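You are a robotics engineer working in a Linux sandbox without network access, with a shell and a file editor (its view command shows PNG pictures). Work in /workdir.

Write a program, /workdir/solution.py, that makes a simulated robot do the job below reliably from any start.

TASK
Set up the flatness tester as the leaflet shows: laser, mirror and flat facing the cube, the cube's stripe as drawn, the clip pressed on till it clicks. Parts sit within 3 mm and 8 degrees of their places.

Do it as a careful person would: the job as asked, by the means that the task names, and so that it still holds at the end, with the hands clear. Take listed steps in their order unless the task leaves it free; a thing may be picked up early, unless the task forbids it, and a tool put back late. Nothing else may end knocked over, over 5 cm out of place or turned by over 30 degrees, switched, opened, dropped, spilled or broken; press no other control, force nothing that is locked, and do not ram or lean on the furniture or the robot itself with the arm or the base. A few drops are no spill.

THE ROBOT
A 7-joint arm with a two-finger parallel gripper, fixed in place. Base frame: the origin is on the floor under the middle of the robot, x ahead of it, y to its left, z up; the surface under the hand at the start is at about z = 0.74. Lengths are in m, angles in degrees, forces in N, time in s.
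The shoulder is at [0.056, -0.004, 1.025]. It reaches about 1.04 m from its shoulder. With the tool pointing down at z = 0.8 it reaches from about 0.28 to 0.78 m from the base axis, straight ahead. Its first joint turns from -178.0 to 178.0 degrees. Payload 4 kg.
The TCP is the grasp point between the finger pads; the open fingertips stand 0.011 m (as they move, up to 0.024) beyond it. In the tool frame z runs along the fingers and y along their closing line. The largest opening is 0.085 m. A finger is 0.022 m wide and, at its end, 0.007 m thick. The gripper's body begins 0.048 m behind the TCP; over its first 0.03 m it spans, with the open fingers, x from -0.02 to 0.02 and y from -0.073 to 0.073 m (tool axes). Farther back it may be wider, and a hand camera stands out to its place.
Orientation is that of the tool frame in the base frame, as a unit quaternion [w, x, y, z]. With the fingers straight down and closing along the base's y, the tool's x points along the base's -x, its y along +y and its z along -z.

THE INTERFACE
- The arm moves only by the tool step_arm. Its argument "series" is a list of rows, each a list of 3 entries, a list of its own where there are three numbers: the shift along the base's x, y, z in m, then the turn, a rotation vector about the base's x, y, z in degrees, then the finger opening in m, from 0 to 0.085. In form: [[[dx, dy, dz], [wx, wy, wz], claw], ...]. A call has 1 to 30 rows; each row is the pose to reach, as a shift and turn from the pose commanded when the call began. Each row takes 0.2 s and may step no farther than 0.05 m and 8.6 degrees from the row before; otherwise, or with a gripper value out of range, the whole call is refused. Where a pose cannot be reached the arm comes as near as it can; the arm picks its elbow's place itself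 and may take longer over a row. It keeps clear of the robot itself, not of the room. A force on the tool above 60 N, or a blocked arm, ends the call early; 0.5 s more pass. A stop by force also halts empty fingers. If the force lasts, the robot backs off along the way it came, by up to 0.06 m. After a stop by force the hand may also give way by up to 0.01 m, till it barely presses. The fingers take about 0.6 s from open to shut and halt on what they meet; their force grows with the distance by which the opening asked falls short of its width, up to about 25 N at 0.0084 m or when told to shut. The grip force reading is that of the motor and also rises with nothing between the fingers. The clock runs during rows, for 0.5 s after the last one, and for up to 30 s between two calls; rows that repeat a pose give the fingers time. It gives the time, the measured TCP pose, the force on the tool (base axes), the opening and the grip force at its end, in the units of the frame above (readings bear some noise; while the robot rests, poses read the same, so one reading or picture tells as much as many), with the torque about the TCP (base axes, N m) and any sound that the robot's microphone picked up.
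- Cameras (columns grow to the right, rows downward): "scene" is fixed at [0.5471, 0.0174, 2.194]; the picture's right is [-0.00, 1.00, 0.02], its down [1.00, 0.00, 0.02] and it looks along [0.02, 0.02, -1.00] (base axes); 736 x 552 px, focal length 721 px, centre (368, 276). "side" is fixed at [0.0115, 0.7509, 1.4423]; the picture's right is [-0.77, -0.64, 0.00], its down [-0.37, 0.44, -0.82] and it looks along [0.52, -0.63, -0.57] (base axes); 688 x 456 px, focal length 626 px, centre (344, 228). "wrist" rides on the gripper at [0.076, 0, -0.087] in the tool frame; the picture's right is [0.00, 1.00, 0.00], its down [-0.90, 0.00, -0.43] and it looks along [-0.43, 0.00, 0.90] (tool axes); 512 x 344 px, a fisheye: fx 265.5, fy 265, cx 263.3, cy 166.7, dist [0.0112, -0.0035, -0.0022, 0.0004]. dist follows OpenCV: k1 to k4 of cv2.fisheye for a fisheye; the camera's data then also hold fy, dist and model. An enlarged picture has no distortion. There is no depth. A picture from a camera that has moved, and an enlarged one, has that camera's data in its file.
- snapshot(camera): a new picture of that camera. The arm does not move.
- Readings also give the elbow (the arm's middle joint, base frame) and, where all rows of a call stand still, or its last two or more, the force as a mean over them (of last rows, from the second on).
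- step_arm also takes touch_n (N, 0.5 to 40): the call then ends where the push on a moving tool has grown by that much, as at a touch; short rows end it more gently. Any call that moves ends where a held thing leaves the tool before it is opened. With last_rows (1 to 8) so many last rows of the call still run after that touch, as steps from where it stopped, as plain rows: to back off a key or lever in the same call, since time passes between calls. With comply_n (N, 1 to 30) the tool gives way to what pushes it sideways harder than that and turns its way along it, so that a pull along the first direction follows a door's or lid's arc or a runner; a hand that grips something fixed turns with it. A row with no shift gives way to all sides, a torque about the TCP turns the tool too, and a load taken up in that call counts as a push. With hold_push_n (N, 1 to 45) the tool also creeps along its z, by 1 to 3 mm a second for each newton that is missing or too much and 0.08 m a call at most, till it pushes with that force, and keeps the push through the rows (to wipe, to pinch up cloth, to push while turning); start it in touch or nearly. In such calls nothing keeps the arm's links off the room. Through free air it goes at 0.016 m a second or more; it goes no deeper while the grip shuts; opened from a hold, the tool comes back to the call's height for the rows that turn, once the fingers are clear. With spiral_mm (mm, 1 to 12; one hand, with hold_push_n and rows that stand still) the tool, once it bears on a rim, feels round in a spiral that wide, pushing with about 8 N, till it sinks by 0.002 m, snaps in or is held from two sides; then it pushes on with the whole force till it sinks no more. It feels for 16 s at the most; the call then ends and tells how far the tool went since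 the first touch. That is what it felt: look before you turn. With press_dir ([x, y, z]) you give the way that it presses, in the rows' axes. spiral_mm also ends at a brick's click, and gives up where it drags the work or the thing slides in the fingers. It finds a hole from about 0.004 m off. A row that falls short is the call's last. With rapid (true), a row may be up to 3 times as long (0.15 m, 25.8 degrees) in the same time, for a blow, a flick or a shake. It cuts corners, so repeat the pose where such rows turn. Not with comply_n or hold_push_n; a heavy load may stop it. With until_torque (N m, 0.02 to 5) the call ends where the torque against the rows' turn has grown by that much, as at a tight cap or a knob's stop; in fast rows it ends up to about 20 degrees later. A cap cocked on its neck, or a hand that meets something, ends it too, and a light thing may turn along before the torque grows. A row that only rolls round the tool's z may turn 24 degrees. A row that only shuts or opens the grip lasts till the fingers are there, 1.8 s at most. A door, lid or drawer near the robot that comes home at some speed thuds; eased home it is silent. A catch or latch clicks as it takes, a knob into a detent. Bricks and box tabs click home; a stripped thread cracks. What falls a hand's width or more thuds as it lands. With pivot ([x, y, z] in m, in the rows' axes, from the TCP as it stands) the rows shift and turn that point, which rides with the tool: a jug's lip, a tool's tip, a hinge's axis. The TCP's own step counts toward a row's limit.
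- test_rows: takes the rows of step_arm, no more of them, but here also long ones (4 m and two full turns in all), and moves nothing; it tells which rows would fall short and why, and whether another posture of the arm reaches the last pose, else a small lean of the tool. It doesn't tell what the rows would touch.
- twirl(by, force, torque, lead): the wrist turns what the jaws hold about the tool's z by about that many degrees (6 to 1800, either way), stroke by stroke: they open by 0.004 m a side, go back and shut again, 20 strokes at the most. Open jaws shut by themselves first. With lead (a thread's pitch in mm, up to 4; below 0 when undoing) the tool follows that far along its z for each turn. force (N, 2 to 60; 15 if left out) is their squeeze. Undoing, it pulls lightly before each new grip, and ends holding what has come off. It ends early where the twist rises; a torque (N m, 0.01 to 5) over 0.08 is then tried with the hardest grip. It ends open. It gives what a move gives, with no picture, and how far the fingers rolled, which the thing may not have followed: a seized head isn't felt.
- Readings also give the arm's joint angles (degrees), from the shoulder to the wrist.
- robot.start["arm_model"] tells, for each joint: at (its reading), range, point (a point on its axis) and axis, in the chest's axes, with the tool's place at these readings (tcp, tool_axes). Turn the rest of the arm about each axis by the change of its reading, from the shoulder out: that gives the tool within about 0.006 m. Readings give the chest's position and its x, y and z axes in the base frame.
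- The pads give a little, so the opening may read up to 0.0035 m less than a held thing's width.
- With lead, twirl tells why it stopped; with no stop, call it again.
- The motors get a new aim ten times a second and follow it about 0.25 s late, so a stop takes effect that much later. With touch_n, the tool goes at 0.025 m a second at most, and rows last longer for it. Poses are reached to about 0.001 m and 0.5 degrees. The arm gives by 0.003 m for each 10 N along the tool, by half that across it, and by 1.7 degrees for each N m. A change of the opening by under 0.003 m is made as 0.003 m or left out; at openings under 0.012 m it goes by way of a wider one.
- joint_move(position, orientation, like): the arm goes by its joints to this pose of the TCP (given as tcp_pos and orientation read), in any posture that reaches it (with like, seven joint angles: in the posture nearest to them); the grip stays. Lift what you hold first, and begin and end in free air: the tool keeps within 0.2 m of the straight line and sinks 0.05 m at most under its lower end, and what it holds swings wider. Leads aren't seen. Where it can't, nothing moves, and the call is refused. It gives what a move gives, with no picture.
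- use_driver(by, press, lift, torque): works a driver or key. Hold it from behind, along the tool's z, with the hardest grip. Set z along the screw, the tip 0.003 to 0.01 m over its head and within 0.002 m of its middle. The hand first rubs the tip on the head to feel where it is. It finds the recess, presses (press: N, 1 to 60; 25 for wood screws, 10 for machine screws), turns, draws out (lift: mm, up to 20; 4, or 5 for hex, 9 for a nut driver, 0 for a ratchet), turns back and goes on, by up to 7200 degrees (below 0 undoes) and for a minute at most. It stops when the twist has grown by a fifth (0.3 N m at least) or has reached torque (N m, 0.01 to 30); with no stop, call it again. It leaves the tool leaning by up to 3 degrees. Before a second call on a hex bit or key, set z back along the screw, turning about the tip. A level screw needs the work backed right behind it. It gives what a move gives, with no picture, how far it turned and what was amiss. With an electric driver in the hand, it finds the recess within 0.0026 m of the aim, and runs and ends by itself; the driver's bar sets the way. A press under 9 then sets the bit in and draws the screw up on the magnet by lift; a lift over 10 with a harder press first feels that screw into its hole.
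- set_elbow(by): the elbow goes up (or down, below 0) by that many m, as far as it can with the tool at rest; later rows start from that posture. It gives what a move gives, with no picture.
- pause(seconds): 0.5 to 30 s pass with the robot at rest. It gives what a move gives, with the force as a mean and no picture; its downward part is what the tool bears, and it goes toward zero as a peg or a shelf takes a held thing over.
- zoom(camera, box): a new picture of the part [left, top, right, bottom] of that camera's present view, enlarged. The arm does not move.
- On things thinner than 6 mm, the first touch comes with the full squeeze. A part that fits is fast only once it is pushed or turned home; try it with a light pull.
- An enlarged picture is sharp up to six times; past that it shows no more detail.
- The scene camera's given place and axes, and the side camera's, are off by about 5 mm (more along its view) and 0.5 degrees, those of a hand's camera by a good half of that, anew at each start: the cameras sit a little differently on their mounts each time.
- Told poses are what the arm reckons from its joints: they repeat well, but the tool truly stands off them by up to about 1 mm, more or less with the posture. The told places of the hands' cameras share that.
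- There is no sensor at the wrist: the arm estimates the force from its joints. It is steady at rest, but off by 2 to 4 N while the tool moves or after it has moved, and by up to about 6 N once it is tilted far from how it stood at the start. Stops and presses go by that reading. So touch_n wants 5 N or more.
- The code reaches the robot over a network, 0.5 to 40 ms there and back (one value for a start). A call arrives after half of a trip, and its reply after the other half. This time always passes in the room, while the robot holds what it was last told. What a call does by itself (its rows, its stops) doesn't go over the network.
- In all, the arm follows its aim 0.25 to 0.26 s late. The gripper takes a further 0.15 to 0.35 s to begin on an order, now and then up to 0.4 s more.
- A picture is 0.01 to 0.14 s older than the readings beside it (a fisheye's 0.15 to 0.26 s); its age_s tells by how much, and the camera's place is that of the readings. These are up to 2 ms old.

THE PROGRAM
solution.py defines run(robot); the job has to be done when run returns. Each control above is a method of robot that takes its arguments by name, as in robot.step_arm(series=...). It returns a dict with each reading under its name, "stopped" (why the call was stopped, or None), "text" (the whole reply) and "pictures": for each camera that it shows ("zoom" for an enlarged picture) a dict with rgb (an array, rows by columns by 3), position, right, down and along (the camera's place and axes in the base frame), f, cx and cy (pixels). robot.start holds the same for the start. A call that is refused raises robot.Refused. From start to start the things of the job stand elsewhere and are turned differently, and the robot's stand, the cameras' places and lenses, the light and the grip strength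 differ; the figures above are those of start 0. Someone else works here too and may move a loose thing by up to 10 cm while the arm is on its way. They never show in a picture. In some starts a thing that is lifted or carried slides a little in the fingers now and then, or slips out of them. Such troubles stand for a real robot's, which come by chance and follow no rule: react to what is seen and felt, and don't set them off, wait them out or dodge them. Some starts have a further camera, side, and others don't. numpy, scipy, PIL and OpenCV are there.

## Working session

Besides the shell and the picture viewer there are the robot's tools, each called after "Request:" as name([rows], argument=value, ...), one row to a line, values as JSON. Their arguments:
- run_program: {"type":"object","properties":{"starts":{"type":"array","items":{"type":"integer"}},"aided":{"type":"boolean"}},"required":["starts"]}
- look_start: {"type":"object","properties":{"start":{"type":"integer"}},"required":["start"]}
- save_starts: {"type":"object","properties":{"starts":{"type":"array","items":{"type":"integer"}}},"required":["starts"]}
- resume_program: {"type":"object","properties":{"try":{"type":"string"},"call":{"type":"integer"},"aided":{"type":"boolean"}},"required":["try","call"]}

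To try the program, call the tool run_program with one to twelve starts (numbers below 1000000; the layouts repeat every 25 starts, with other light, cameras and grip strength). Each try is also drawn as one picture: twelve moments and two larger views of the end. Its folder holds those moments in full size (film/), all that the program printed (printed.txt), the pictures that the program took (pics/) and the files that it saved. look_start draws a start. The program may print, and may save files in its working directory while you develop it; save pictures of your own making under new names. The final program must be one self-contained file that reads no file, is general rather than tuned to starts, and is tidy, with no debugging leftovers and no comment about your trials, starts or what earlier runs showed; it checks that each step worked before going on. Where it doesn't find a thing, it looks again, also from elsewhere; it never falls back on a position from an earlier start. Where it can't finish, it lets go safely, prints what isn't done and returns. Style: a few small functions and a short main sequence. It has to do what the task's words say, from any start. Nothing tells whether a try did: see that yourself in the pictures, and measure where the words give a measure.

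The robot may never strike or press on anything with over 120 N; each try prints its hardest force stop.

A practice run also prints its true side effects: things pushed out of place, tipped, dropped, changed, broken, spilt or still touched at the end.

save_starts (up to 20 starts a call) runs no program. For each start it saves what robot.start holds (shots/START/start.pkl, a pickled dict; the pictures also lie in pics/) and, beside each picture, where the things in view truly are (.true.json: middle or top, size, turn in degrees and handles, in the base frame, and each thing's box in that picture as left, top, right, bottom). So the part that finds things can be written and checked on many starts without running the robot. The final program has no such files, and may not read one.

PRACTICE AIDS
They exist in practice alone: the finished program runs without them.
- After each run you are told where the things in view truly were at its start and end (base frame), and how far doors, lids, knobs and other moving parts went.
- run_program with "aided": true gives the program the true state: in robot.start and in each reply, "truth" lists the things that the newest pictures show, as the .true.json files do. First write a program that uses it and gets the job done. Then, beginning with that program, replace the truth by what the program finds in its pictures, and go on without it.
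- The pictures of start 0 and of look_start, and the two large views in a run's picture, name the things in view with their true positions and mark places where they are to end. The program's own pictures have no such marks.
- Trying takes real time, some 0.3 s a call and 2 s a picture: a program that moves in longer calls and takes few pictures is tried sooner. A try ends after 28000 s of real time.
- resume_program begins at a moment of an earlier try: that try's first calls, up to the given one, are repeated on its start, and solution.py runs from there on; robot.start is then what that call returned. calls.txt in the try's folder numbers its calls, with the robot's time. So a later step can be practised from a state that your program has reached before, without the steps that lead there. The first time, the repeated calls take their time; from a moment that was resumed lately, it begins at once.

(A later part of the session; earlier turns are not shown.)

```bash
cd /workdir; cat src/a_shapes.py src/b_vision.py
```

```text
"""Sets up the flatness tester in the leaflet's order.

Parts are found and measured by fitting their edges to the hand camera's pictures. A grasp is chosen
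that suits both where a part lies and where it goes; failing that, the part is first put down elsewhere.
Poses are 4 x 4 matrices in metres; the parts' drawings are in millimetres.
"""
import itertools

import cv2
import numpy as np
from numpy.linalg import inv, norm
from scipy import ndimage
from scipy.optimize import least_squares
from scipy.spatial import ConvexHull
from scipy.spatial.transform import Rotation

TABLE = 0.74
UP = np.array([0., 0., 1.])


class Trouble(Exception):
    """A step went wrong; the text says how."""


# ---------------------------------------------------------------- poses

def frame(shift=(0, 0, 0), turn=(0, 0, 0)):
    pose = np.eye(4)
    pose[:3, :3] = Rotation.from_rotvec(turn, degrees=True).as_matrix()
    pose[:3, 3] = shift
    return pose


def spin(yaw, x=0., y=0., z=0.):
    return frame((x, y, z), (0, 0, yaw))


def raised(pose, by):
    return frame(UP * by) @ pose


def nudged(pose, shift=(0, 0, 0), turn=(0, 0, 0), about=(0, 0, 0)):
    """The pose shifted, and turned round one of its own points, all in the base's axes."""
    point = carry(pose, np.asarray(about, float))
    return frame(point + shift, turn) @ frame(-point) @ pose


def carry(pose, points):
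    return points @ np.swapaxes(pose[..., :3, :3], -1, -2) + (pose[:3, 3] if pose.ndim == 2 else pose[:, None, :3, 3])


def gap(start, end):
    """Shift and turn, in the base's axes, from one pose to another."""
    turn = Rotation.from_matrix(end[:3, :3] @ start[:3, :3].T).as_rotvec(degrees=True)
    return end[:3, 3] - start[:3, 3], turn


def unit(v):
    return v / np.maximum(norm(v, axis=-1, keepdims=True), 1e-12)


def dot(a, b):
    return np.sum(a * b, -1)


def wrap(angle):
    return (angle + 180) % 360 - 180


# ---------------------------------------------------------------- shapes

def box(x, y, z):
    return np.array(list(itertools.product(x, y, z)), float)


def prism(axis, span, outline):
    return np.array([np.roll([s, a, b], axis) for a, b in outline for s in span], float)


def ring(centre, radius, axis=2, n=20):
    a = np.arange(n) * 2 * np.pi / n
    return np.roll(np.c_[radius * np.cos(a), radius * np.sin(a), 0 * a], axis - 2, axis=1) + centre


def rod(x0, x1, z, radius):
    return np.vstack([ring((x, 0, z), radius, 0) for x in (x0, x1)])


def oblong(x0, x1, y0, y1, z):
    return np.array([[x0, y0, z], [x1, y0, z], [x1, y1, z], [x0, y1, z]], float)


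def mirrored(solid, *axes):
    solids = [solid]
    for axis in axes:
        solids += [s * np.where(np.arange(3) == axis, -1, 1) for s in solids]
    return solids


def wall(axis, span, inner, outer, foot, top):
    """A wall that runs along x or y, with a lead-in on its inner top edge."""
    outline = [(inner, foot), (outer, foot), (outer, top), (inner + 1, top), (inner, top - 1.5)]
    return prism(axis, span, [p[::-1] for p in outline] if axis else outline)


def holes(z):
    return [(ring((x, 0, z), 3.55), UP) for x in (-11, 11)]


class Shape:
    """Convex solids and flat marks, with sample points along every edge that a picture can show."""

    def __init__(self, solids, marks=(), step=1.):
        self.solids = [s / 1000 for s in solids]
        self.corners = np.vstack(self.solids)
        self.low, self.high = self.corners.min(0), self.corners.max(0)
        self.middle, self.radius = (self.low + self.high) / 2, norm(self.high - self.low) / 2
        hulls = [ConvexHull(s) for s in self.solids]
        self.planes = [np.unique(h.equations.round(7), axis=0) for h in hulls]
        edges = [(*h.points[np.delete(h.simplices[f], k)], h.equations[f, :3], h.equations[g, :3])
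                 for h in hulls for (f, k), g in np.ndenumerate(h.neighbors)
                 if g > f and h.equations[f, :3] @ h.equations[g, :3] < .9995]
        edges += [(a / 1000, b / 1000, np.array(normal), np.array(normal))
                  for loop, normal in marks for a, b in zip(loop, np.roll(loop, 1, 0))]
        samples = [(a + (b - a) * (k + .5) / n, unit(b - a), n1, n2) for a, b, n1, n2 in edges
                   for n in [max(1, round(norm(b - a) * 1000 / step))] for k in range(n)]
        points, along, n1, n2 = np.array(samples).transpose(1, 0, 2)
        around = np.array([self.contains(points + 1.2e-4 * (np.cos(a) * n1 + np.sin(a) * np.cross(along, n1)))
                           for a in np.radians(np.arange(15, 360, 30))])
        flush = (around.sum(0) == 6) & ((around != np.roll(around, 1, 0)).sum(0) == 2) & (dot(n1, n2) < .85)
        keep = ~flush & ~around.all(0)
        self.points, self.along, self.n1, self.n2 = points[keep], along[keep], n1[keep], n2[keep]
        self.is_mark = dot(self.n1, self.n2) > .9995
        self.is_round = (dot(self.n1, self.n2) > .85) & ~self.is_mark

    def contains(self, points):
        return np.any([(points @ p[:, :3].T + p[:, 3]).max(1) < 0 for p in self.planes], 0)

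    def hides(self, points, eye):
        hidden = np.zeros(len(points), bool)
        for p in self.planes:
            a, b = p[:, :3] @ points.T + p[:, 3:] + 5e-5, (p[:, :3] @ eye + p[:, 3] + 5e-5)[:, None]
            t = a / (a - b + 1e-12)
            hidden |= np.where(a > 0, np.where(b < 0, t, 2), 0).max(0) < np.where((a <= 0) & (b > 0), t, 1).min(0)
        return hidden

    def visible(self, pose, eye, others=()):
        """Indices of the edge points in sight of the eye, given other (shape, pose) pairs."""
        own_eye = carry(inv(pose), eye)
        front1, front2 = dot(own_eye - self.points, self.n1) > 0, dot(own_eye - self.points, self.n2) > 0
        seen = np.flatnonzero(np.where(self.is_round, front1 != front2, front1 | front2))
        seen = seen[~self.hides(self.points[seen], own_eye)]
        for shape, at in others:
            seen = seen[~shape.hides(carry(inv(at) @ pose, self.points[seen]), carry(inv(at), eye))]
        return seen


# The board's places as the leaflet shows them from above, the laser at -x: x and y in mm, turn in degrees.
PLACES = {'cradle': (-98, 0, 0), 'seat': (30, 0, 0), 'flat': (30, 70, 0), 'mirror': (108, 0, -90),
          'screen': (30, -70, 0), 'lens': (-33, 0, 90)}
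PINS = [carry(spin(turn, x, y), np.array([side, 0, 0])) for x, y, turn in PLACES.values() for side in (-11, 11)]
BOARD = Shape([box((-139.6, 139.6), (-94.7, 94.7), (0, 16))],
              [(ring(pin + UP * 23.8, 1.65, n=10), UP) for pin in PINS]
              + [(oblong(*sides, 16), UP) for sides in ((-134.1, -19.85, -89.25, -58), (-60.1, 97.1, -.85, .85),
                                                        (29.15, 30.85, -59.2, 59.2))], step=3)
BLOCK = Shape([box((-25, 25), (-72, 72), (0, 17.7))], step=2)
HOLDER = Shape([box((-24.2, 24.2), (-11.1, 11.1), (0, 10))] + mirrored(wall(1, (-11.1, 11.1), 18.55, 24.2, 10, 34), 0)
               + mirrored(wall(0, (14.55, 18.55), 4.4, 11.1, 10, 34), 0, 1), holes(10))
SEAT = Shape([box((-18.1, 18.1), (-18.1, 18.1), (0, 19.5))] + mirrored(wall(1, (-18.1, 18.1), 12.9, 18.1, 19.5, 25.6), 0)
             + mirrored(wall(0, (-12.9, 12.9), 12.9, 18.1, 19.5, 25.6), 1), holes(19.5))
CRADLE = Shape([box((-19, 19), (-16, 16), (0, 21.4))] + mirrored(wall(0, (-19, 19), 10.35, 16, 21.4, 31.5), 1)
               + mirrored(wall(1, (16, 19), 9.45, 14, 11.5, 31.5), 0, 1), holes(21.4))
CUBE = Shape([box((-12.5, 12.5), (-12.5, 12.5), (0, 25))], [(carry(spin(45), oblong(-15.6, 15.6, -1.25, 1.25, 25)), UP)])
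LASER = Shape(mirrored(prism(1, (-12, 12), [(0, 32), (24, 32), (24, 20.7), (22, 19.5), (2, 19.5), (0, 20.7)]), 0)
              + [rod(-19.5, 19.5, 12, 10), rod(32, 39, 12, 4)])
CLIP = Shape([box((-9, 9), (-19.55, 19.55), (22.9, 27.9))] + mirrored(box((-9, 9), (10.8, 19.55), (12.3, 22.9)), 1)
             + mirrored(prism(0, (-9, 9), [(19.55, 0), (19.55, 12.3), (16.45, 12.3), (16.45, 2), (17.55, 0)]), 1))
SLAB = box((-18, 18), (-4, 4), (0, 46))
FACED_PLATE = Shape([SLAB], [(ring((0, -4.1, 22), 12.5, 1, 48), (0, -1, 0))])
CLEAR_PLATE = Shape([SLAB], [(ring((0, 4.1 * side, 22), 12.5, 1, 48), (0, side, 0)) for side in (-1, 1)])


class Part:
    """A thing on the bench. It goes on `host` at `place`, sinking `depth` into it; `turns` are the turns
    about its z that leave it alike, and `grip_cost` rates gripping it along its x, y and z."""

    def __init__(self, name, shape, host=None, place=None, depth=0., turns=(0, 180), grip_cost=(0, 0, 0)):
        self.name, self.shape, self.host, self.place, self.depth = name, shape, host, place, depth
        self.turns, self.grip_cost = turns, grip_cost
        self.pose, self.fitted = None, False

    def goals(self):
        return [self.host.pose @ self.place @ spin(turn) for turn in self.turns]

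    def centre(self):
        return carry(self.pose, self.shape.middle)


def leaflet_steps(board):
    """The parts in the order of the leaflet's steps 2 to 8."""
    def pinned(name, shape, place):
        x, y, turn = PLACES[place]
        return Part(name, shape, board, spin(turn, x / 1000, y / 1000, .016), .008, grip_cost=(0, .6, 0))

    cradle, seat = pinned('cradle', CRADLE, 'cradle'), pinned('seat', SEAT, 'seat')
    holders = {name: pinned(name + ' holder', HOLDER, name) for name in ('flat', 'mirror', 'screen', 'lens')}
    plates = [Part(name, FACED_PLATE if faced else CLEAR_PLATE, holder, frame(UP * .01), .024,
                   (0,) if faced else (0, 180), (0, 2, 0))
              for (name, holder), faced in zip(holders.items(), (True, True, False, False))]
    return [cradle, seat,
            Part('cube', CUBE, seat, frame(UP * .0195), .006),
            Part('laser', LASER, cradle, frame(UP * .0194), .012, (0,)),
            Part('clip', CLIP, cradle, frame(UP * .0192), .0123, grip_cost=(2, 0, 2)),
            *holders.values(), *plates]


# ---------------------------------------------------------------- pictures

LYING = np.array([.02, .02, .0007, .2, .2, 20])      # how far a fit may shift (m) and turn (degrees) a pose
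LOOSE = np.array([.005, .005, .005, 6, 6, 6])


class View:
    """A picture with the pose of its camera."""

    def __init__(self, picture, pose):
        self.picture, self.pose, self.eye, self.rgb = picture, pose, pose[:3, 3], picture['rgb']
        self.slopes = None

    def project(self, points):
        lens, seen = self.picture, (points - self.eye) @ self.pose[:3, :3]
        if 'dist' in lens:
            angle = np.arctan2(norm(seen[..., :2], axis=-1, keepdims=True), seen[..., 2:])
            bend = 1 + sum(k * angle ** (2 * i + 2) for i, k in enumerate(lens['dist']))
            flat = unit(seen[..., :2]) * angle * bend
        else:
            flat = seen[..., :2] / np.maximum(seen[..., 2:], 1e-3)
        return flat * (lens['f'], lens.get('fy', lens['f'])) + (lens['cx'] - .5, lens['cy'] - .5)

    def rays(self, pixels):
        flat = (pixels + .5 - (self.picture['cx'], self.picture['cy'])) / self.picture['f']
        return np.concatenate([flat, np.ones_like(flat[..., :1])], -1) @ self.pose[:3, :3].T

    def shows(self, pixels, border=3):
        return np.all((pixels > border) & (pixels < np.array(self.rgb.shape[1::-1]) - border), -1)

    def pixel_size(self, point):
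        return norm(point - self.eye) / self.picture['f']

    def patch(self, centre, half, pixel):
        """An undistorted view aimed at a point, `half` metres to each side, `pixel` metres a pixel."""
        n, pose = 2 * int(half / pixel), self.pose.copy()
        pose[:3, 2] = unit(centre - self.eye)
        pose[:3, 0] = unit(np.cross(pose[:3, 1], pose[:3, 2]))
        pose[:3, 1] = np.cross(pose[:3, 2], pose[:3, 0])
        view = View({'rgb': None, 'f': norm(centre - self.eye) / pixel, 'cx': n / 2, 'cy': n / 2}, pose)
        source = self.project(self.eye + view.rays(np.dstack(np.mgrid[:n, :n][::-1]))).astype(np.float32)
        smooth = cv2.GaussianBlur(self.rgb, (0, 0), max(.4 * pixel / self.pixel_size(centre), .3))
        view.rgb = cv2.remap(smooth, source, None, cv2.INTER_CUBIC, borderMode=cv2.BORDER_REPLICATE)
        return view

    def gradients(self):
        if self.slopes is None:
            self.slopes = gradients(self.rgb)
        return self.slopes

    def outline(self, shape, pose, others=()):
        """The edge points in the picture: their indices, pixels and normals."""
        seen = shape.visible(pose, self.eye, others)
        pixels = self.project(carry(pose, shape.points[seen]))
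        along = self.project(carry(pose, shape.points[seen] + 1e-4 * shape.along[seen])) - pixels
        ok = self.shows(pixels) & (norm(along, axis=1) > .25e-4 / self.pixel_size(pose[:3, 3]))
        return seen[ok], pixels[ok], unit(along[ok])[:, ::-1] * (1, -1)


def gradients(rgb):
    smooth = cv2.GaussianBlur(rgb.astype(np.float32), (0, 0), .8)
    level = 64 * np.sqrt(cv2.blur(smooth.mean(2), (21, 21)) + 6)[..., None]
    return cv2.Scharr(smooth, -1, 1, 0) / level, cv2.Scharr(smooth, -1, 0, 1) / level


def edge_field(gx, gy, faint=.08):
    """Two channels that tell the edges' direction but neither their sign nor, much, their strength."""
    xx, yy, xy = dot(gx, gx), dot(gy, gy), dot(gx, gy)
    return np.dstack([xx - yy, 2 * xy]) / (xx + yy + faint ** 2)[..., None]


def edge_offsets(view, pixels, normals, reach):
    """How far along each normal the picture's nearest clear edge lies, in pixels; nan where there is none."""
    steps, along = np.arange(-reach, reach + .1, .5), normals[:, ::-1] * (1, -1)
    if not len(pixels):
        return np.zeros(0)
    lines = [(pixels[:, None] + steps[:, None] * normals[:, None] + k * along[:, None]).astype(np.float32)
             for k in (-1.5, 0, 1.5)]
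    gx, gy = (sum(cv2.remap(g, line, None, cv2.INTER_LINEAR) for line in lines) / 3 for g in view.gradients())
    across, askew = (norm(gx * d[:, :1, None] + gy * d[:, 1:, None], axis=2) for d in (normals, along))
    before, here, after = across[:, :-2], across[:, 1:-1], across[:, 2:]
    peak = (here > before) & (here >= after) & (here > 2.5 * askew[:, 1:-1]) & (here > .07)
    merit = peak * np.sqrt(np.minimum(here, .4)) / (1 + (2 * steps[1:-1] / reach) ** 2)
    best = np.arange(len(pixels)), merit.argmax(1)
    fine = .25 * (before - after)[best] / np.minimum((before - 2 * here + after)[best], -1e-9)
    return np.where(merit[best] > 0, steps[1:-1][best[1]] + fine, np.nan)


def agreement(view, shape, pose, others=(), only=None):
    """The share of the shape's visible edges that the picture bears out."""
    seen, pixels, normals = view.outline(shape, pose, others)
    close = np.abs(edge_offsets(view, pixels, normals, 3)) < max(.8, .00017 / view.pixel_size(pose[:3, 3]))
    close = close if only is None else close[only[seen]]
    return close.sum() / (len(close) + 5)


def fit(view, shape, start, slack, others=(), reach=.002):
    """Moves a pose till the shape's edges lie on the picture's. Gives the pose and its agreement."""
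    def moved(x):
        return nudged(start, x[:3] * slack[:3], x[3:] * slack[3:], shape.middle)

    x, pixel = np.zeros(6), view.pixel_size(carry(start, shape.middle))
    for span in np.geomspace(max(reach / pixel, 3), 2.5, 6):
        seen, pixels, normals = view.outline(shape, moved(x), others)
        offsets = edge_offsets(view, pixels, normals, span)
        found = np.isfinite(offsets)
        if found.sum() < 15:
            return start, 0.
        points, normals, offsets = shape.points[seen[found]], normals[found], offsets[found]
        slope = np.array([dot(view.project(carry(moved(x + d), points)) - pixels[found], normals)
                          for d in np.eye(6) * 1e-4]).T / 1e-4
        step = np.zeros(6)
        for _ in range(5):
            weight = 200 / len(points) / (span / 3) ** 2 / (1 + ((offsets - slope @ step) / (span / 5)) ** 2)
            step = np.linalg.solve(slope.T * weight @ slope + np.eye(6), slope.T * weight @ offsets - x)
        x += step
    return moved(x), agreement(view, shape, moved(x), others)


def search(view, shape, guesses, span, others=(), keep=3, normal=UP):
    """Slides each guessed pose up to `span` over the plane with this normal; gives the best matches."""
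    centre = np.mean([carry(pose, shape.middle) for pose in guesses], 0)
    pixel = max(shape.radius / 42, .7 * view.pixel_size(centre))
    patch = view.patch(centre, 1.15 * shape.radius + span + 4 * pixel, pixel)
    field = cv2.GaussianBlur(edge_field(*patch.gradients()), (0, 0), .6)
    margin, matches = int(span / pixel), []
    for pose in guesses:
        _, pixels, normals = patch.outline(shape, pose, others)
        inner = patch.shows(pixels, margin + 1)
        cell, (nx, ny) = np.rint(pixels[inner]).astype(int) - margin, normals[inner].T
        stencil = np.zeros((len(field) - 2 * margin,) * 2 + (2,), np.float32)
        stencil[cell[:, 1], cell[:, 0]] = np.c_[nx * nx - ny * ny, 2 * nx * ny]
        scores = cv2.matchTemplate(field, stencil, cv2.TM_CCORR) / (dot(stencil, stencil).sum() + 20)
        _, score, _, where = cv2.minMaxLoc(scores)
        middle = carry(pose, shape.middle)
        ray = patch.rays(patch.project(middle) + where - margin)
        matches.append((score, nudged(pose, patch.eye + ray * dot(middle - patch.eye, normal) / dot(ray, normal) - middle)))
    return sorted(matches, key=lambda match: -match[0])[:keep]
```

```bash
cd /workdir; cat src/c_plan.py src/d_motion.py; cat my/t1.py
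```

```text
# ---------------------------------------------------------------- the hand and the room it needs

SHOULDER = np.array([.06, 0, 1.025])
UPPER_ARM, FOREARM, HAND_LENGTH = .4208, .3143, .3096
CAMERA = np.array([.076, 0, -.087])
FINGERS_DOWN = np.diag([-1., 1, -1, 1])
MARGIN = .005                                        # between an open finger and the part


def tool_pose(position, heading, pitch=0., roll=0.):
    return frame(position, (0, 0, heading)) @ frame(turn=(0, pitch, 0)) @ frame(turn=(roll, 0, 0)) @ FINGERS_DOWN


def tool_angles(pose):
    """Heading, pitch and roll of a tool pose."""
    return Rotation.from_matrix((pose @ FINGERS_DOWN)[:3, :3]).as_euler('ZYX', degrees=True)


def tip_length(width):
    """How far the fingertips stand beyond the TCP at this opening."""
    return np.sqrt(.0575 ** 2 - (width / 2 - .0057) ** 2) - .033


def hand_boxes(width, opening):
    """The fingers, between two openings, and the rest of the hand, as boxes in the tool frame (mm)."""
    inner, outer, tip = 500 * width, 500 * opening, 1000 * tip_length(width)
    fingers = [((-11, 11), (inner, outer + 8), (tip - 12, tip)), ((-11, 11), (inner, outer + 13), (tip - 38, tip - 10)),
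               ((-20, 20), (inner, outer + 33), (-78, 1000 * tip_length(opening) - 35))]
    body = [((-20, 20), (-66, 66), (-95, -48)), ((-40, 40), (-44, 44), (-190, -76)), ((-45, 45), (-45, 45), (-330, -190)),
            ((60, 92), (-15, 15), (-118, -79)), ((90, 103), (-15, 15), (-118, -88)),
            ((40, 88), (-50, 50), (-170, -118)), ((-61, -37), (-26, 26), (-135, -74))]
    return [b for sides in fingers for b in mirrored(box(*sides), 1)] + [box(*sides) for sides in body]


def hand_points(width, opening):
    """Points all over the hand's surface, closest together at the fingertips."""
    points = []
    for corners in hand_boxes(width, opening):
        low, high = corners[0], corners[-1]
        step = 4.5 if high[2] > 0 else 9 if high[2] > -40 else 15
        grid = box(*(np.linspace(a, b, int(np.ceil((b - a) / step)) + 1) for a, b in zip(low, high)))
        points.append(grid[((grid == low) | (grid == high)).any(1)])
    return np.vstack(points) / 1000


def posture(tools):
    """For tool poses, with the elbow up: the wrist's distance from the shoulder, its bend and its roll."""
    x, z = tools[..., :3, 0], tools[..., :3, 2]
    arm = tools[..., :3, 3] - HAND_LENGTH * z - SHOULDER
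    reach, ahead = norm(arm, axis=-1), unit(arm)
    slant = np.arccos(np.clip((reach ** 2 + FOREARM ** 2 - UPPER_ARM ** 2) / (2 * reach * FOREARM), -1, 1))[..., None]
    forearm = np.cos(slant) * ahead - np.sin(slant) * unit(UP - ahead[..., 2:] * ahead)
    bend = np.degrees(np.arccos(np.clip(dot(forearm, z), -1, 1)))
    return reach, bend, np.degrees(np.arctan2(dot(np.cross(x, forearm), z), dot(x, forearm)))


def strain(tools):
    """How awkward tool poses are for the arm; infinite where it can't take them."""
    reach, bend, roll = posture(tools)
    cost = (np.maximum(reach - .70, 0) / .015 + np.maximum(abs(roll) - 140, 0) / 15
            + np.maximum(35 - bend, 0) / 10 + np.maximum(bend - 105, 0) / 5)
    return np.where((reach < .729) & (reach > .27) & (bend > 15) & (bend < 114) & (abs(roll) < 168), cost, np.inf)


class Ground:
    """A map of how high things stand on the bench."""
    ORIGIN, CELL, SIZE = np.array([.1, -.8]), .002, (550, 850)

    def __init__(self, heights):
        self.heights, self.widened = heights, {}

    @classmethod
    def cells(cls, points):
        return np.clip(np.rint((points[..., :2] - cls.ORIGIN) / cls.CELL).astype(int), 0, np.array(cls.SIZE) - 1)

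    @classmethod
    def cover(cls, points):
        mask = np.zeros(cls.SIZE, np.uint8)
        return cv2.fillConvexPoly(mask, cv2.convexHull(cls.cells(points)[:, ::-1].astype(np.int32)), 1) > 0

    def overlap(self, points, margin):
        """How far sets of points must rise to be above all that stands within `margin` of them."""
        if margin not in self.widened:
            size = 2 * round(margin / self.CELL) + 1
            self.widened[margin] = cv2.dilate(self.heights, cv2.getStructuringElement(cv2.MORPH_ELLIPSE, (size, size)))
        cells = self.cells(points)
        return (self.widened[margin][cells[..., 0], cells[..., 1]] - points[..., 2]).max(-1)


# ---------------------------------------------------------------- grasps

def grasps_across(part, axis):
    """Tool poses, in the part's frame, that close along one of its axes, and a cost for each."""
    shape, closing = part.shape, np.eye(3)[axis]
    width, sides = (shape.high - shape.low)[axis], []
    for face in (shape.low[axis] + .0003, shape.high[axis] - .0003):
        grid = box(*([face] if k == axis else np.arange(shape.low[k] + .0007, shape.high[k], .0015) for k in range(3)))
        sides.append(grid[shape.contains(grid)] - shape.middle)
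    tips = box(np.array([0, 5, -5, 11, -11, 18, -18, 26, -26, 33, -33]) / 1000, [0], np.arange(-14, 20, 2) / 1000)
    poses, costs = [], []
    for angle in range(0, 360, 5):
        tool = frame(shape.middle, closing * angle) @ np.r_[np.c_[np.roll(np.eye(3), axis - 1, 0), np.zeros(3)], [[0, 0, 0, 1]]]
        faces = [side @ tool[:3, :3] for side in sides]
        under = [(abs(f[:, 0] - tips[:, :1]) < .0105) & (f[:, 2] < tips[:, 2:] - .001) & (f[:, 2] > tips[:, 2:] - .037)
                 for f in faces]
        area = 2.25 * np.minimum(under[0].sum(1), under[1].sum(1))
        off_centre = abs(under[0] @ faces[0][:, 0]) / np.maximum(under[0].sum(1), 1)
        behind = tips[:, 2] - carry(inv(tool), shape.corners)[:, 2].min()
        for k in np.flatnonzero((area > 40) & (behind < .045)):
            grasp = tool @ frame(tips[k] - UP * tip_length(width))
            poses += [grasp, grasp @ np.diag([-1., -1, 1, 1])]
            costs += [150 / area[k] + off_centre[k] / .015 + abs(tips[k, 0]) / .03 + part.grip_cost[axis]] * 2
    return poses, costs


class Grasps:
    """All the ways to grip a part."""

    def __init__(self, part):
        found = [grasps_across(part, axis) for axis in range(3)]
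        self.poses, self.costs = np.array(sum((f[0] for f in found), [])), np.array(sum((f[1] for f in found), []))
        self.axes = np.repeat(range(3), [len(f[0]) for f in found])
        self.widths = part.shape.high - part.shape.low
        self.points = [hand_points(width, min(width + 2 * MARGIN, .085)) for width in self.widths]

    def arm_costs(self, pose):
        tools = pose @ self.poses
        lean = np.degrees(np.arccos(np.clip(-tools[:, 2, 2], -1, 1)))
        usable = (lean < 58) & (abs(tools[:, 2, 1]) < .6)
        costs = np.full(len(tools), np.inf)
        tools = tools[usable]
        costs[usable] = (lean[usable] / 28) ** 2 + strain(tools) + strain(raised(tools, .04)) / 2
        return costs

    def room_cost(self, k, pose, ground):
        return crowding(ground, carry(pose @ self.poses[k], self.points[self.axes[k]]))

    def best(self, poses, ground, beat=np.inf):
        """The cheapest grasp that suits all these poses of the part: its cost and index."""
        costs, best = self.costs + sum(self.arm_costs(pose) for pose in poses), (beat, None)
        for k in np.argsort(costs):
            cost = costs[k]
            if cost >= best[0]:
                break
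            for pose in poses:
                cost += self.room_cost(k, pose, ground) if cost < best[0] else 0
            best = min(best, (cost, k), key=lambda choice: choice[0])
        return best


def crowding(ground, points):
    """How tight the room is for the hand; infinite where it would touch something."""
    if ground.overlap(points, .002) > -.002:
        return np.inf
    return .7 * (ground.overlap(points, .006) > -.004) + .5 * (ground.overlap(points[points[:, 2] > TABLE + .05], .016) > -.012)


# ---------------------------------------------------------------- the arm

class Arm:
    """The robot's moves and pictures, in terms of poses."""

    def __init__(self, robot):
        self.robot, self.opening = robot, .085
        self.camera_fix, self.mount = np.eye(4), None
        self.read(robot.start)

    def read(self, reply):
        self.reply = reply
        w, x, y, z = reply['orientation']
        self.pose = frame(reply['tcp_pos'], Rotation.from_quat([x, y, z, w]).as_rotvec(degrees=True))
        return reply

    def follow(self, poses, **options):
        """One call through these poses; gives why it was stopped, if it was."""
        rows = [[*(v.tolist() for v in gap(self.pose, pose)), self.opening] for pose in poses]
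        return self.read(self.robot.step_arm(series=rows, **options))['stopped']

    def slide(self, goal, step=.02, **options):
        """A short straight move."""
        shift, turn = gap(self.pose, goal)
        n = int(min(max(norm(shift) / step, norm(turn) / 6) + 1, 29))
        return self.follow([nudged(self.pose, shift * k / n, turn * k / n) for k in range(1, n + 1)] + [goal], **options)

    def settle(self, goal):
        """A short move, repeated if it doesn't end right at the goal."""
        for _ in range(3):
            stopped = self.slide(goal)
            shift, turn = gap(self.pose, goal)
            if stopped or (norm(shift[:2]) < .0003 and norm(turn) < .4):
                return stopped

    def grip(self, opening):
        self.opening = float(np.clip(opening, 0, .085))
        self.follow([self.pose] * 3)
        return self.reply['grip_width']

    def leg(self, start, goal, roll):
        """Rows from one pose to another that turn the way the wrist, now at `roll`, can go."""
        a, b = tool_angles(start), tool_angles(goal)
        swing = np.degrees(np.arctan2(*(goal[1::-1, 3] - SHOULDER[1::-1])) - np.arctan2(*(start[1::-1, 3] - SHOULDER[1::-1])))
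        expected = posture(goal)[2] - roll + swing
        turn = np.r_[expected + wrap(b[0] - a[0] - expected), b[1:] - a[1:]]
        shift = goal[:3, 3] - start[:3, 3]
        n = int(max(norm(shift) / .035, (abs(turn[0]) + norm(turn[1:])) / 7.5)) + 1
        return [tool_pose(start[:3, 3] + shift * k / n, *(a + turn * k / n)) for k in range(1, n + 1)]

    def route(self, goal, ground, points, radius):
        """Up, across and down, turning no farther out than `radius`; gives a cost and the rows."""
        def drawn_in(pose):
            out = (pose[:3, 3] - SHOULDER) * (1, 1, 0)
            return nudged(pose, -unit(out) * max(norm(out) - radius, 0))

        def rows(stops):
            rolls = [self.reply['joint angles'][6]] * 3 + [posture(stop)[2] for stop in stops[3:]]
            return [row for a, b, roll in zip(stops, stops[1:], rolls) if norm(a - b) > 1e-4 for row in self.leg(a, b, roll)]

        def stops(height):
            across = [raised(pose, height - pose[2, 3]) for pose in (self.pose, drawn_in(self.pose), drawn_in(goal), goal)]
            return [self.pose, *across, goal]

        level = np.array(rows(stops(TABLE))[:] + [goal])
        height = max(level[:, 2, 3] + ground.overlap(carry(level, points), .016)) + .012
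        path = rows(stops(max(height, min(self.pose[2, 3], goal[2, 3])))) or [goal]
        reach, bend, _ = posture(np.array(path))
        return height + .002 * len(path) + (reach.max() > .732) + (bend.max() > 116) + .1 * (bend.min() < 12), path

    def travel(self, goal, ground, points):
        """Goes to a pose, keeping these points of the hand and its load clear of the ground."""
        path = min((self.route(goal, ground, points, radius) for radius in (1, .64, .56, .48)), key=lambda r: r[0])[1]
        while path:
            leg, path = path[:29], path[29:]
            stopped = self.follow(leg + leg[-1:] * (not path))
            shift, turn = gap(self.pose, leg[-1])
            if stopped or norm(shift) > .004 or norm(turn) > 2.5:
                raise Trouble(stopped or 'the arm fell short')

    def view(self, picture):
        told = frame(picture['position'], Rotation.from_matrix(
            np.array([picture['right'], picture['down'], picture['along']]).T).as_rotvec(degrees=True))
        self.mount = inv(self.pose) @ told
        return View(picture, told @ self.camera_fix)

    def snapshot(self):
        picture = self.robot.snapshot(camera='wrist')['pictures']['wrist']
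        self.lens = picture
        return self.view(picture)

    def zoom(self, points):
        """An enlarged picture of the hand camera that takes in these points."""
        pixels = View(self.lens, self.pose @ self.mount @ self.camera_fix).project(points)
        size = np.array(self.lens['rgb'].shape[1::-1])
        half = np.clip(np.ptp(pixels, axis=0).max() / 2 + 3, 43, 150)
        middle = np.clip((pixels.min(0) + pixels.max(0)) / 2, half, size - half)
        return self.view(self.robot.zoom(camera='wrist', box=np.r_[middle - half, middle + half].tolist())['pictures']['zoom'])

import time,sys
t=time.time()
exec(''.join(open('/workdir/src/'+f).read() for f in ('a_shapes.py','b_vision.py','c_plan.py','d_motion.py')))
print(time.time()-t)
b=Part('board',BOARD); steps=leaflet_steps(b)
for p in steps[:6]+steps[9:10]:
    t=time.time(); g=Grasps(p); print(p.name,len(p.shape.points),len(g.poses),np.bincount(g.axes),[round(g.costs[g.axes==a].min(),2) for a in set(g.axes)],len(g.points[0]),time.time()-t, np.linalg.det(g.poses[:,:3,:3]).min(), [g.poses[g.axes==a][0][:3,1].round(2) for a in set(g.axes)])
print(posture(tool_pose((.322,.2756,1.0522),0)), posture(tool_pose((.3151,-.335,.9908),0)))
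```

View /workdir/start0/pics/000_scene.png

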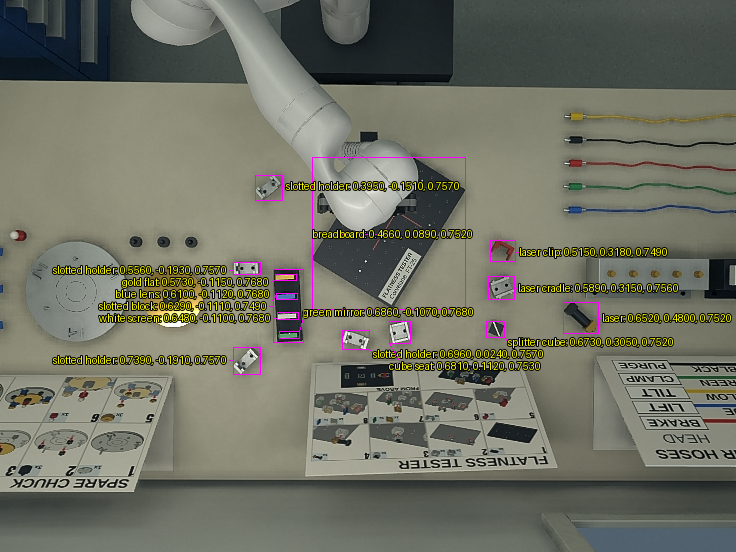

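View /workdir/start0/pics/000_wrist.png

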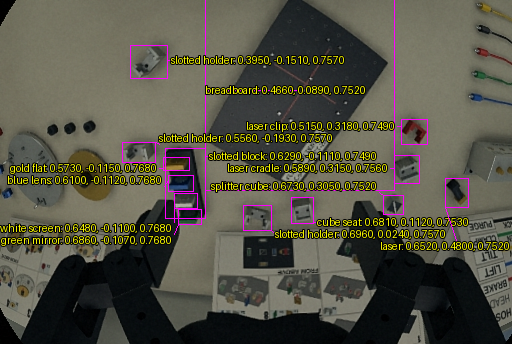

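```bash
cd /workdir; cat my/base.py my/cal1.py my/mont.py; ls runs/006_start0/pics | head -30; cat shots/0/pics/*scene*.true.json | head -60
```

```text
import numpy as np, pickle, time, cv2
from scipy.spatial.transform import Rotation as Rot

def Rz(a): return Rot.from_euler('z', a, degrees=True).as_matrix()
def Ry(a): return Rot.from_euler('y', a, degrees=True).as_matrix()
DOWN = np.diag([-1., 1., -1.])
def toolR(yaw, pitch=0): return Rz(yaw) @ Ry(pitch) @ DOWN
def q2R(q): return Rot.from_quat([q[1], q[2], q[3], q[0]]).as_matrix()
def project(pic, P):
    P = np.atleast_2d(P) - pic['position']
    c = P @ np.array([pic['right'], pic['down'], pic['along']]).T
    if 'dist' in pic:
        r = np.hypot(c[:, 0], c[:, 1]) + 1e-12
        t = np.arctan2(r, c[:, 2]); k = pic['dist']
        td = t * (1 + k[0]*t**2 + k[1]*t**4 + k[2]*t**6 + k[3]*t**8)
        return np.c_[pic['cx'] + pic['f']*td*c[:, 0]/r, pic['cy'] + pic['fy']*td*c[:, 1]/r]
    return np.c_[pic['cx'] + pic['f']*c[:, 0]/c[:, 2], pic['cy'] + pic['f']*c[:, 1]/c[:, 2]]

class Arm:
    def __init__(s, robot):
        s.robot = robot; s.r = robot.start; s.w = s.r['grip_width']; s.w = min(s.w, .085)
        s.p = np.array(s.r['tcp_pos']); s.R = q2R(s.r['orientation']); s.log = []
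        s.wrist = robot.start['pictures'].get('wrist')
    def go(s, p, R=None, w=None, step=.045, hold=1, **kw):
        R = s.R if R is None else R
        w = s.w if w is None else w
        p = np.array(p, float)
        while True:
            d = p - s.p; rv = Rot.from_matrix(R @ s.R.T).as_rotvec(degrees=True)
            n = max(1, int(np.ceil(max(np.linalg.norm(d)/step, np.linalg.norm(rv)/8))))
            m = min(n, 30 - hold)
            rows = [[list(d*(i+1)/n), list(rv*(i+1)/n), w] for i in range(m)]
            if m == n: rows += [rows[-1]]*hold
            t = time.time()
            s.r = s.robot.step_arm(series=rows, **kw)
            s.w = w
            if 'wrist' in s.r['pictures']: s.wrist = s.r['pictures']['wrist']
            if s.r['stopped']:
                s.p = np.array(s.r['tcp_pos']); s.R = q2R(s.r['orientation']); break
            s.p = s.p + d*m/n; s.R = Rot.from_rotvec(rv*m/n, degrees=True).as_matrix() @ s.R
            if m == n: break
        e = np.array(s.r['tcp_pos']) - p
        er = Rot.from_matrix(q2R(s.r['orientation']) @ R.T).as_rotvec(degrees=True)
        print('go', np.round(p, 4), 'err', np.round(e*1e3, 1), np.round(er, 2), 'F', s.r['force'], 'w', s.r['grip_width'], s.r['finger_force'], 'J', s.r['joint angles'], 't', s.r['clock'], s.r['stopped'], 'real %.1f' % (time.time()-t), list(s.r['pictures']))
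        return s.r
    def zoom(s, P, half=43, tag=''):
        if s.wrist is None or np.linalg.norm(s.wrist['position'] - (np.array(s.r['tcp_pos']) + q2R(s.r['orientation']) @ [.076, 0, -.087])) > .01:
            s.wrist = s.robot.snapshot(camera='wrist')['pictures']['wrist']
        u, v = project(s.wrist, P)[0]
        u = min(max(u, half), 512-half); v = min(max(v, half), 344-half)
        z = s.robot.zoom(camera='wrist', box=[u-half, v-half, u+half, v+half])
        pic = z['pictures']['zoom']
        s.log.append(dict(tag=tag, pic=pic, tcp=s.r['tcp_pos'], q=s.r['orientation'], J=s.r['joint angles'], w=s.r['grip_width']))
        return pic
    def save(s, name='log.pkl'):
        pickle.dump(s.log, open(name, 'wb'))

def fk(model, q):
    R = np.eye(3); t = np.zeros(3); pts = []; axes = []
    for p, a, d in zip(np.array(model['point']), np.array(model['axis']), np.radians(np.array(q) - model['at'])):
        a = a/np.linalg.norm(a)
        pts.append(R @ p + t); axes.append(R @ a)
        Q = Rot.from_rotvec(a*d).as_matrix()
        t = t + R @ (p - Q @ p); R = R @ Q
    return R @ model['tcp'] + t, R @ np.array(model['tool_axes']).T, np.array(pts), np.array(axes)
from geo import *
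def board(L,W,H,ph,pr,xc,xl,xs,xm,yf,hp,lx0,lx1,ly0,ly1,rx0,rx1,ry,rw):
    pins=[(xc-hp,0),(xc+hp,0),(xl,-hp),(xl,hp),(xs-hp,0),(xs+hp,0),(xm,-hp),(xm,hp),(xs-hp,yf),(xs+hp,yf),(xs-hp,-yf),(xs+hp,-yf)]
    up=(0,0,1)
    def rect(x0,x1,y0,y1): return (np.array([[x0,y0,H],[x1,y0,H],[x1,y1,H],[x0,y1,H]]),up)
    marks=[(ring((x,y,ph),pr,n=10),up) for x,y in pins]+[rect(lx0,lx1,ly0,ly1),rect(rx0,rx1,-rw,rw),rect(xs-rw,xs+rw,-ry,ry)]
    return [box((-L,L),(-W,W),(0,H))],marks
par=dict(L=140,W=95,H=16,ph=24,pr=1.7,xc=-98,xl=-33,xs=30,xm=108,yf=70,hp=11,lx0=-134.5,lx1=-20,ly0=-89.5,ly1=-58,rx0=-60,rx1=97,ry=59.5,rw=.8)
L=[l for l in pickle.load(open('/workdir/runs/006_start0/log.pkl','rb')) if l['tag']=='board']
T=pose((.466,.089,.74),(0,0,149)); sh=Shape(board,par,3)
# per view fit
Cs=[]
for l in L:
    pic=l['pic']; C=camT(pic)
    for reach in (20,16,12,8,6,5,4,3,3):
        v,q,n,_,_=measure(pic,C,T,sh,reach); P=app(T,sh.P[v])
        x=least_squares(lambda x:np.sum((proj(pic,C@pose(x[:3]/1000,x[3:]),P)-q)*n,1),np.zeros(6),loss='cauchy',f_scale=reach/4).x
        C=C@pose(x[:3]/1000,x[3:])
    Cs.append(C)
keys=[k for k in par if k not in('xc','xm','H')]
for it in range(3):
    M=[measure(l['pic'],C,T,sh,3) for l,C in zip(L,Cs)]
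    def res(x):
        p=dict(par); p.update(zip(keys,x)); P=app(T,sh.points(p)[0]); y=x[len(keys):].reshape(-1,6)
        return np.concatenate([np.sum((proj(l['pic'],C@pose(d[:3]/1000,d[3:]),P[m[0]])-m[1])*m[2],1) for l,C,m,d in zip(L,Cs,M,y)])
    s=least_squares(res,np.r_[[par[k] for k in keys],np.zeros(6*len(L))],loss='cauchy',f_scale=.4,max_nfev=15)
    par.update(zip(keys,s.x)); Cs=[C@pose(d[:3]/1000,d[3:]) for C,d in zip(Cs,s.x[len(keys):].reshape(-1,6))]
    sh=Shape(board,par,3); print({k:round(float(v),2) for k,v in par.items()},np.median(abs(s.fun)))
mont([draw(L[i]['pic'],Cs[i],T,sh,1.5) for i in (0,4,8,11)],'/workdir/my/m1.png',2)
def res(x,w=150):
    D=pose(x[:3]/1000,x[3:6]); B=pose(x[6:9]/1000+T[:3,3],x[9:12])@pose(-T[:3,3]); out=[]
    for l,C in zip(L,Cs):
        A=camT(l['pic'])@D; Q=B@C
        out.append(np.r_[(A[:3,3]-Q[:3,3])*1000,Rot.from_matrix(A[:3,:3]@Q[:3,:3].T).as_rotvec()*w])
    return np.array(out)
x=least_squares(lambda x:res(x).ravel(),np.zeros(12)).x
print(np.round(x,2)); print(np.round(res(x,57.3),2))
D=pose(x[:3]/1000,x[3:6]); l=L[0]; A=camT(l['pic'])@D; R=q2R(l['q']); print('cam in tool',R.T@(A[:3,3]-l['tcp']),R.T@A[:3,:3])
pickle.dump(D,open('/workdir/my/D0.pkl','wb'))
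import sys, cv2, numpy as np
def mont(files, out, cols=3, scale=1.0, rot=False):
    ims=[cv2.imread(f) if isinstance(f,str) else f for f in files]
    ims=[cv2.resize(i,None,fx=scale,fy=scale,interpolation=cv2.INTER_AREA if scale<1 else cv2.INTER_CUBIC) for i in ims]
    if rot: ims=[cv2.rotate(i,cv2.ROTATE_180) for i in ims]
    h=max(i.shape[0] for i in ims); w=max(i.shape[1] for i in ims)
    rows=(len(ims)+cols-1)//cols
    M=np.zeros((rows*h,cols*w,3),np.uint8)
    for k,i in enumerate(ims):
        M[k//cols*h:k//cols*h+i.shape[0],k%cols*w:k%cols*w+i.shape[1]]=i
    cv2.imwrite(out,M)
if __name__=='__main__':
    mont(sys.argv[4:],sys.argv[1],int(sys.argv[2]),float(sys.argv[3]))
000_scene.json
000_scene.png
000_side.json
000_side.png
000_wrist.json
000_wrist.png
005_wrist.json
005_wrist.png
006_zoom.json
006_zoom.png
008_wrist.json
008_wrist.png
009_zoom.json
009_zoom.png
012_wrist.json
012_wrist.png
013_zoom.json
013_zoom.png
015_wrist.json
015_wrist.png
016_zoom.json
016_zoom.png
019_wrist.json
019_wrist.png
020_zoom.json
020_zoom.png
022_wrist.json
022_wrist.png
023_zoom.json
023_zoom.png
{"time_s": 0.0, "things": [{"name": "breadboard", "centre": [0.466, 0.089, 0.752], "size": [0.28, 0.19, 0.024], "yaw": 149.0, "tilt": 0, "foot_top_z": [0.74, 0.764], "box": [312, 157, 465, 309]}, {"name": "slotted holder", "centre": [0.395, -0.151, 0.757], "size": [0.048, 0.022, 0.034], "yaw": 130.0, "tilt": 0, "foot_top_z": [0.74, 0.774], "box": [255, 175, 282, 200]}, {"name": "gold flat", "centre": [0.573, -0.115, 0.768], "size": [0.036, 0.008, 0.046], "yaw": -86.0, "tilt": 0, "foot_top_z": [0.745, 0.791], "box": [275, 274, 296, 280]}, {"name": "slotted holder", "centre": [0.696, 0.024, 0.757], "size": [0.048, 0.022, 0.034], "yaw": 72.0, "tilt": 0, "foot_top_z": [0.74, 0.774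], "box": [342, 330, 369, 349]}, {"name": "blue lens", "centre": [0.61, -0.112, 0.768], "size": [0.036, 0.008, 0.046], "yaw": -86.0, "tilt": 0, "foot_top_z": [0.745, 0.791], "box": [276, 293, 297, 299]}, {"name": "slotted holder", "centre": [0.556, -0.193, 0.757], "size": [0.048, 0.022, 0.034], "yaw": -87.0, "tilt": 0, "foot_top_z": [0.74, 0.774], "box": [233, 262, 260, 274]}, {"name": "white screen", "centre": [0.648, -0.11, 0.768], "size": [0.036, 0.008, 0.046], "yaw": -86.0, "tilt": 0, "foot_top_z": [0.745, 0.791], "box": [277, 312, 298, 319]}, {"name": "slotted holder", "centre": [0.739, -0.191, 0.757], "size": [0.048, 0.022, 0.034], "yaw": -45.0, "tilt": 0, "foot_top_z": [0.74, 0.774], "box": [233, 347, 260, 374]}, {"name": "green mirror", "centre": [0.686, -0.107, 0.768], "size": [0.036, 0.008, 0.046], "yaw": -86.0, "tilt": 0, "foot_top_z": [0.745, 0.791], "box": [279, 331, 299, 338]}, {"name": "cube seat", "centre": [0.681, 0.112, 0.753], "size": [0.036, 0.036, 0.026], "yaw": -77.0, "tilt": 0, "foot_top_z": [0.74, 0.765], "box": [389, 321, 410, 343]}, {"name": "splitter cube", "centre": [0.673, 0.305, 0.752], "size": [0.025, 0.025, 0.025], "yaw": -22.0, "tilt": 0, "foot_top_z": [0.74, 0.765], "box": [486, 321, 504, 337]}, {"name": "laser cradle", "centre": [0.589, 0.315, 0.756], "size": [0.038, 0.038, 0.032], "yaw": -68.0, "tilt": 0, "foot_top_z": [0.74, 0.772], "box": [488, 276, 514, 299]}, {"name": "laser", "centre": [0.652, 0.48, 0.752], "size": [0.071, 0.024, 0.024], "yaw": 48.0, "tilt": 0, "foot_top_z": [0.74, 0.764], "box": [563, 302, 598, 333]}, {"name": "laser clip", "centre": [0.515, 0.318, 0.749], "size": [0.018, 0.039, 0.028], "yaw": 153.0, "tilt": 90, "foot_top_z": [0.74, 0.758], "box": [490, 240, 515, 261]}, {"name": "slotted block", "centre": [0.629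, -0.111, 0.749], "size": [0.05, 0.144, 0.018], "yaw": -86.0, "tilt": 0, "foot_top_z": [0.74, 0.758], "box": [273, 269, 303, 342]}]}
```

```bash
cd /workdir; sed -i 's/low, high = corners\[0\], corners\[-1\]/low, high = corners.min(0), corners.max(0)/' src/c_plan.py; python3 my/t1.py; python3 - <<'E'
import pickle
s=pickle.load(open('/workdir/shots/0/start.pkl','rb'))
print(s.keys()); print(s['arm_model']); print(s['text'][:1500])
for k in range(12):
    s=pickle.load(open(f'/workdir/shots/{k}/start.pkl','rb'))
    print(k,s['tcp_pos'],s['orientation'],s['joint angles'],s['chest position'],list(s['pictures']))
E
```

```text
0.49408674240112305
cradle 1132 39214 [14948  8932 15334] [np.float64(0.32), np.float64(1.83), np.float64(0.77)] 1938 0.4704146385192871 0.9999999999999993 [array([1., 0., 0.]), array([0., 1., 0.]), array([0., 0., 1.])]
seat 824 51104 [15982 15982 19140] [np.float64(0.21), np.float64(0.81), np.float64(0.88)] 1938 0.6024901866912842 0.9999999999999993 [array([1., 0., 0.]), array([0., 1., 0.]), array([0., 0., 1.])]
cube 368 39876 [13292 13292 13292] [np.float64(0.27), np.float64(0.27), np.float64(0.27)] 1938 0.5171658992767334 0.9999999999999993 [array([1., 0., 0.]), array([0., 1., 0.]), array([0., 0., 1.])]
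laser 1648 26078 [ 3480 11412 11186] [np.float64(2.78), np.float64(0.53), np.float64(0.6)] 1898 0.3498826026916504 0.9999999999999993 [array([1., 0., 0.]), array([0., 1., 0.]), array([0., 0., 1.])]
clip 608 26136 [14106 12030] [np.float64(2.65), np.float64(0.29)] 1938 0.32237863540649414 0.9999999999999993 [array([1., 0., 0.]), array([0., 1., 0.])]
flat holder 980 44044 [14126 18314 11604] [np.float64(0.21), np.float64(1.1), np.float64(1.1)] 1946 0.5137317180633545 0.9999999999999993 [array([1., 0., 0.]), array([0., 1., 0.]), array([0., 0., 1.])]
flat 456 41784 [11590 20396  9798] [np.float64(0.52), np.float64(2.2), np.float64(0.57)] 1938 0.4747309684753418 0.9999999999999993 [array([1., 0., 0.]), array([0., 1., 0.]), array([0., 0., 1.])]
(np.float64(0.5079700778589229), np.float64(75.78932119977333), np.float64(133.55086227876475)) (np.float64(0.5031363334127242), np.float64(66.75088156838495), np.float64(-127.28900146359607))
dict_keys(['stopped', 'text', 'clock', 'tcp_pos', 'orientation', 'force', 'wrist_torque', 'grip_width', 'finger_force', 'joint angles', 'elbow', 'chest position', 'chest axes', 'pictures', 'arm_model'])
{'at': [-43.11, 37.69, -90.86, 83.66, 37.84, 95.48, 136.27], 'range': [[-175.0, 175.0], [-126.0, 126.0], [-175.0, 175.0], [2.0, 145.0], [-175.0, 175.0], [-117.0, 117.0], [-175.0, 175.0]], 'point': [[0.06, 0.0, -0.1284], [0.0563, -0.0039, 0.0], [0.1459, -0.0965, 0.1665], [0.236, -0.181, 0.3369], [0.3823, -0.0343, 0.3609], [0.4584, 0.0386, 0.3711], [0.4583, 0.0389, 0.2037]], 'axis': [[0.0, 0.0, 1.0], [0.6834, 0.73, 0.0], [-0.4463, 0.4178, -0.7913], [-0.5879, 0.5298, 0.6113], [-0.7198, -0.6874, -0.0965], [-0.6907, 0.7231, 0.0008], [-0.0002, -0.0013, 1.0]], 'slides': [False, False, False, False, False, False, False], 'tcp': [0.4584, 0.0391, 0.0616], 'tool_axes':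 [[-1.0, 0.0007, -0.0002], [0.0007, 1.0, 0.0013], [0.0002, 0.0013, -1.0]]}
clock: 0.0
tcp_pos: [0.4584, 0.0392, 1.0864]
orientation: [0.0, 0.0, 1.0, 0.001]
force: [0.0, 0.0, 0.0]
wrist_torque: [0.0, 0.0, 0.0]
grip_width: 0.0851
finger_force: 0.0
joint angles: [-43.1, 37.7, -90.9, 83.7, 37.8, 95.5, 136.3]
elbow: [0.236, -0.181, 1.3619]
chest position: [-0.0, -0.0, 1.0249]
chest axes: [[1.0, 0.0004, 0.0], [-0.0004, 1.0, 0.0], [0.0, 0.0, 1.0]]
0 [0.4584, 0.0392, 1.0864] [0.0, 0.0, 1.0, 0.001] [-43.1, 37.7, -90.9, 83.7, 37.8, 95.5, 136.3] [-0.0, -0.0, 1.0249] ['scene', 'wrist', 'side']
1 [0.485, -0.2446, 1.0016] [0.0, 0.0, 1.0, 0.0] [-11.5, 28.1, 29.9, 80.7, -14.1, 74.9, -137.9] [0.0, 0.0002, 1.0249] ['scene', 'wrist', 'side']
2 [0.4592, 0.0352, 1.0673] [0.001, 0.001, 1.0, 0.0] [-43.6, 41.6, -94.1, 86.7, 41.7, 95.2, 132.6] [0.0001, -0.0001, 1.0247] ['scene', 'wrist', 'side']
3 [0.4581, -0.0453, 1.0458] [0.001, 0.001, 1.0, 0.001] [120.3, -44.5, 81.3, 93.0, 44.0, 93.8, 141.3] [-0.0001, 0.0001, 1.0248] ['scene', 'wrist', 'side']
4 [0.4817, 0.2512, 1.0011] [0.0, 0.0, 1.0, 0.0] [17.2, 28.6, -21.8, 79.2, 10.7, 74.2, 140.4] [-0.0, -0.0001, 1.0248] ['scene', 'wrist', 'side']
5 [0.5022, -0.2073, 1.0531] [0.0, 0.0, 1.0, 0.0] [-4.6, 26.7, 34.3, 74.1, -14.8, 83.7, -142.3] [-0.0001, -0.0001, 1.0248] ['scene', 'wrist', 'side']
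6 [0.3151, -0.335, 0.9908] [0.001, -0.001, 1.0, 0.0] [-53.0, 18.3, -0.1, 95.0, -0.1, 66.7, -127.0] [0.0, 0.0, 1.0247] ['scene', 'wrist', 'side']
7 [0.4868, -0.2407, 1.0124] [0.0, 0.0, 1.0, 0.0] [-7.3, 28.6, 36.3, 79.5, -16.9, 77.3, -136.0] [-0.0, -0.0, 1.025] ['scene', 'wrist', 'side']
8 [0.322, 0.2756, 1.0522] [-0.001, -0.001, 1.0, -0.001] [42.6, 10.5, -4.5, 93.6, 0.8, 75.9, 132.9] [-0.0002, 0.0, 1.0249] ['scene', 'wrist', 'side']
9 [0.4588, 0.0364, 1.0679] [0.0, 0.0, 1.0, 0.001] [-43.5, 41.4, -93.9, 86.6, 41.4, 95.1, 132.8] [-0.0, -0.0002, 1.0247] ['scene', 'wrist', 'side']
10 [0.5199, -0.0118, 1.0025] [0.0, 0.0, 1.0, 0.0] [-36.8, 34.6, -59.8, 84.7, 30.1, 78.0, 155.1] [-0.0001, -0.0, 1.0247] ['scene', 'wrist', 'side']
11 [0.437, 0.1423, 1.0532] [-0.001, -0.001, 1.0, 0.0] [-21.7, 23.8, -61.9, 88.4, 21.1, 80.6, 138.3] [0.0, 0.0001, 1.0247] ['scene', 'wrist', 'side']
```

```bash
cd /workdir; python3 my/mont.py my/m1.png 3 0.9 shots/{1,3,5,6,8,11}/pics/*scene.png; ls shots/1/pics
```

```text
000_scene.json
000_scene.png
000_scene.true.json
000_side.json
000_side.png
000_side.true.json
000_wrist.json
000_wrist.png
000_wrist.true.json
```

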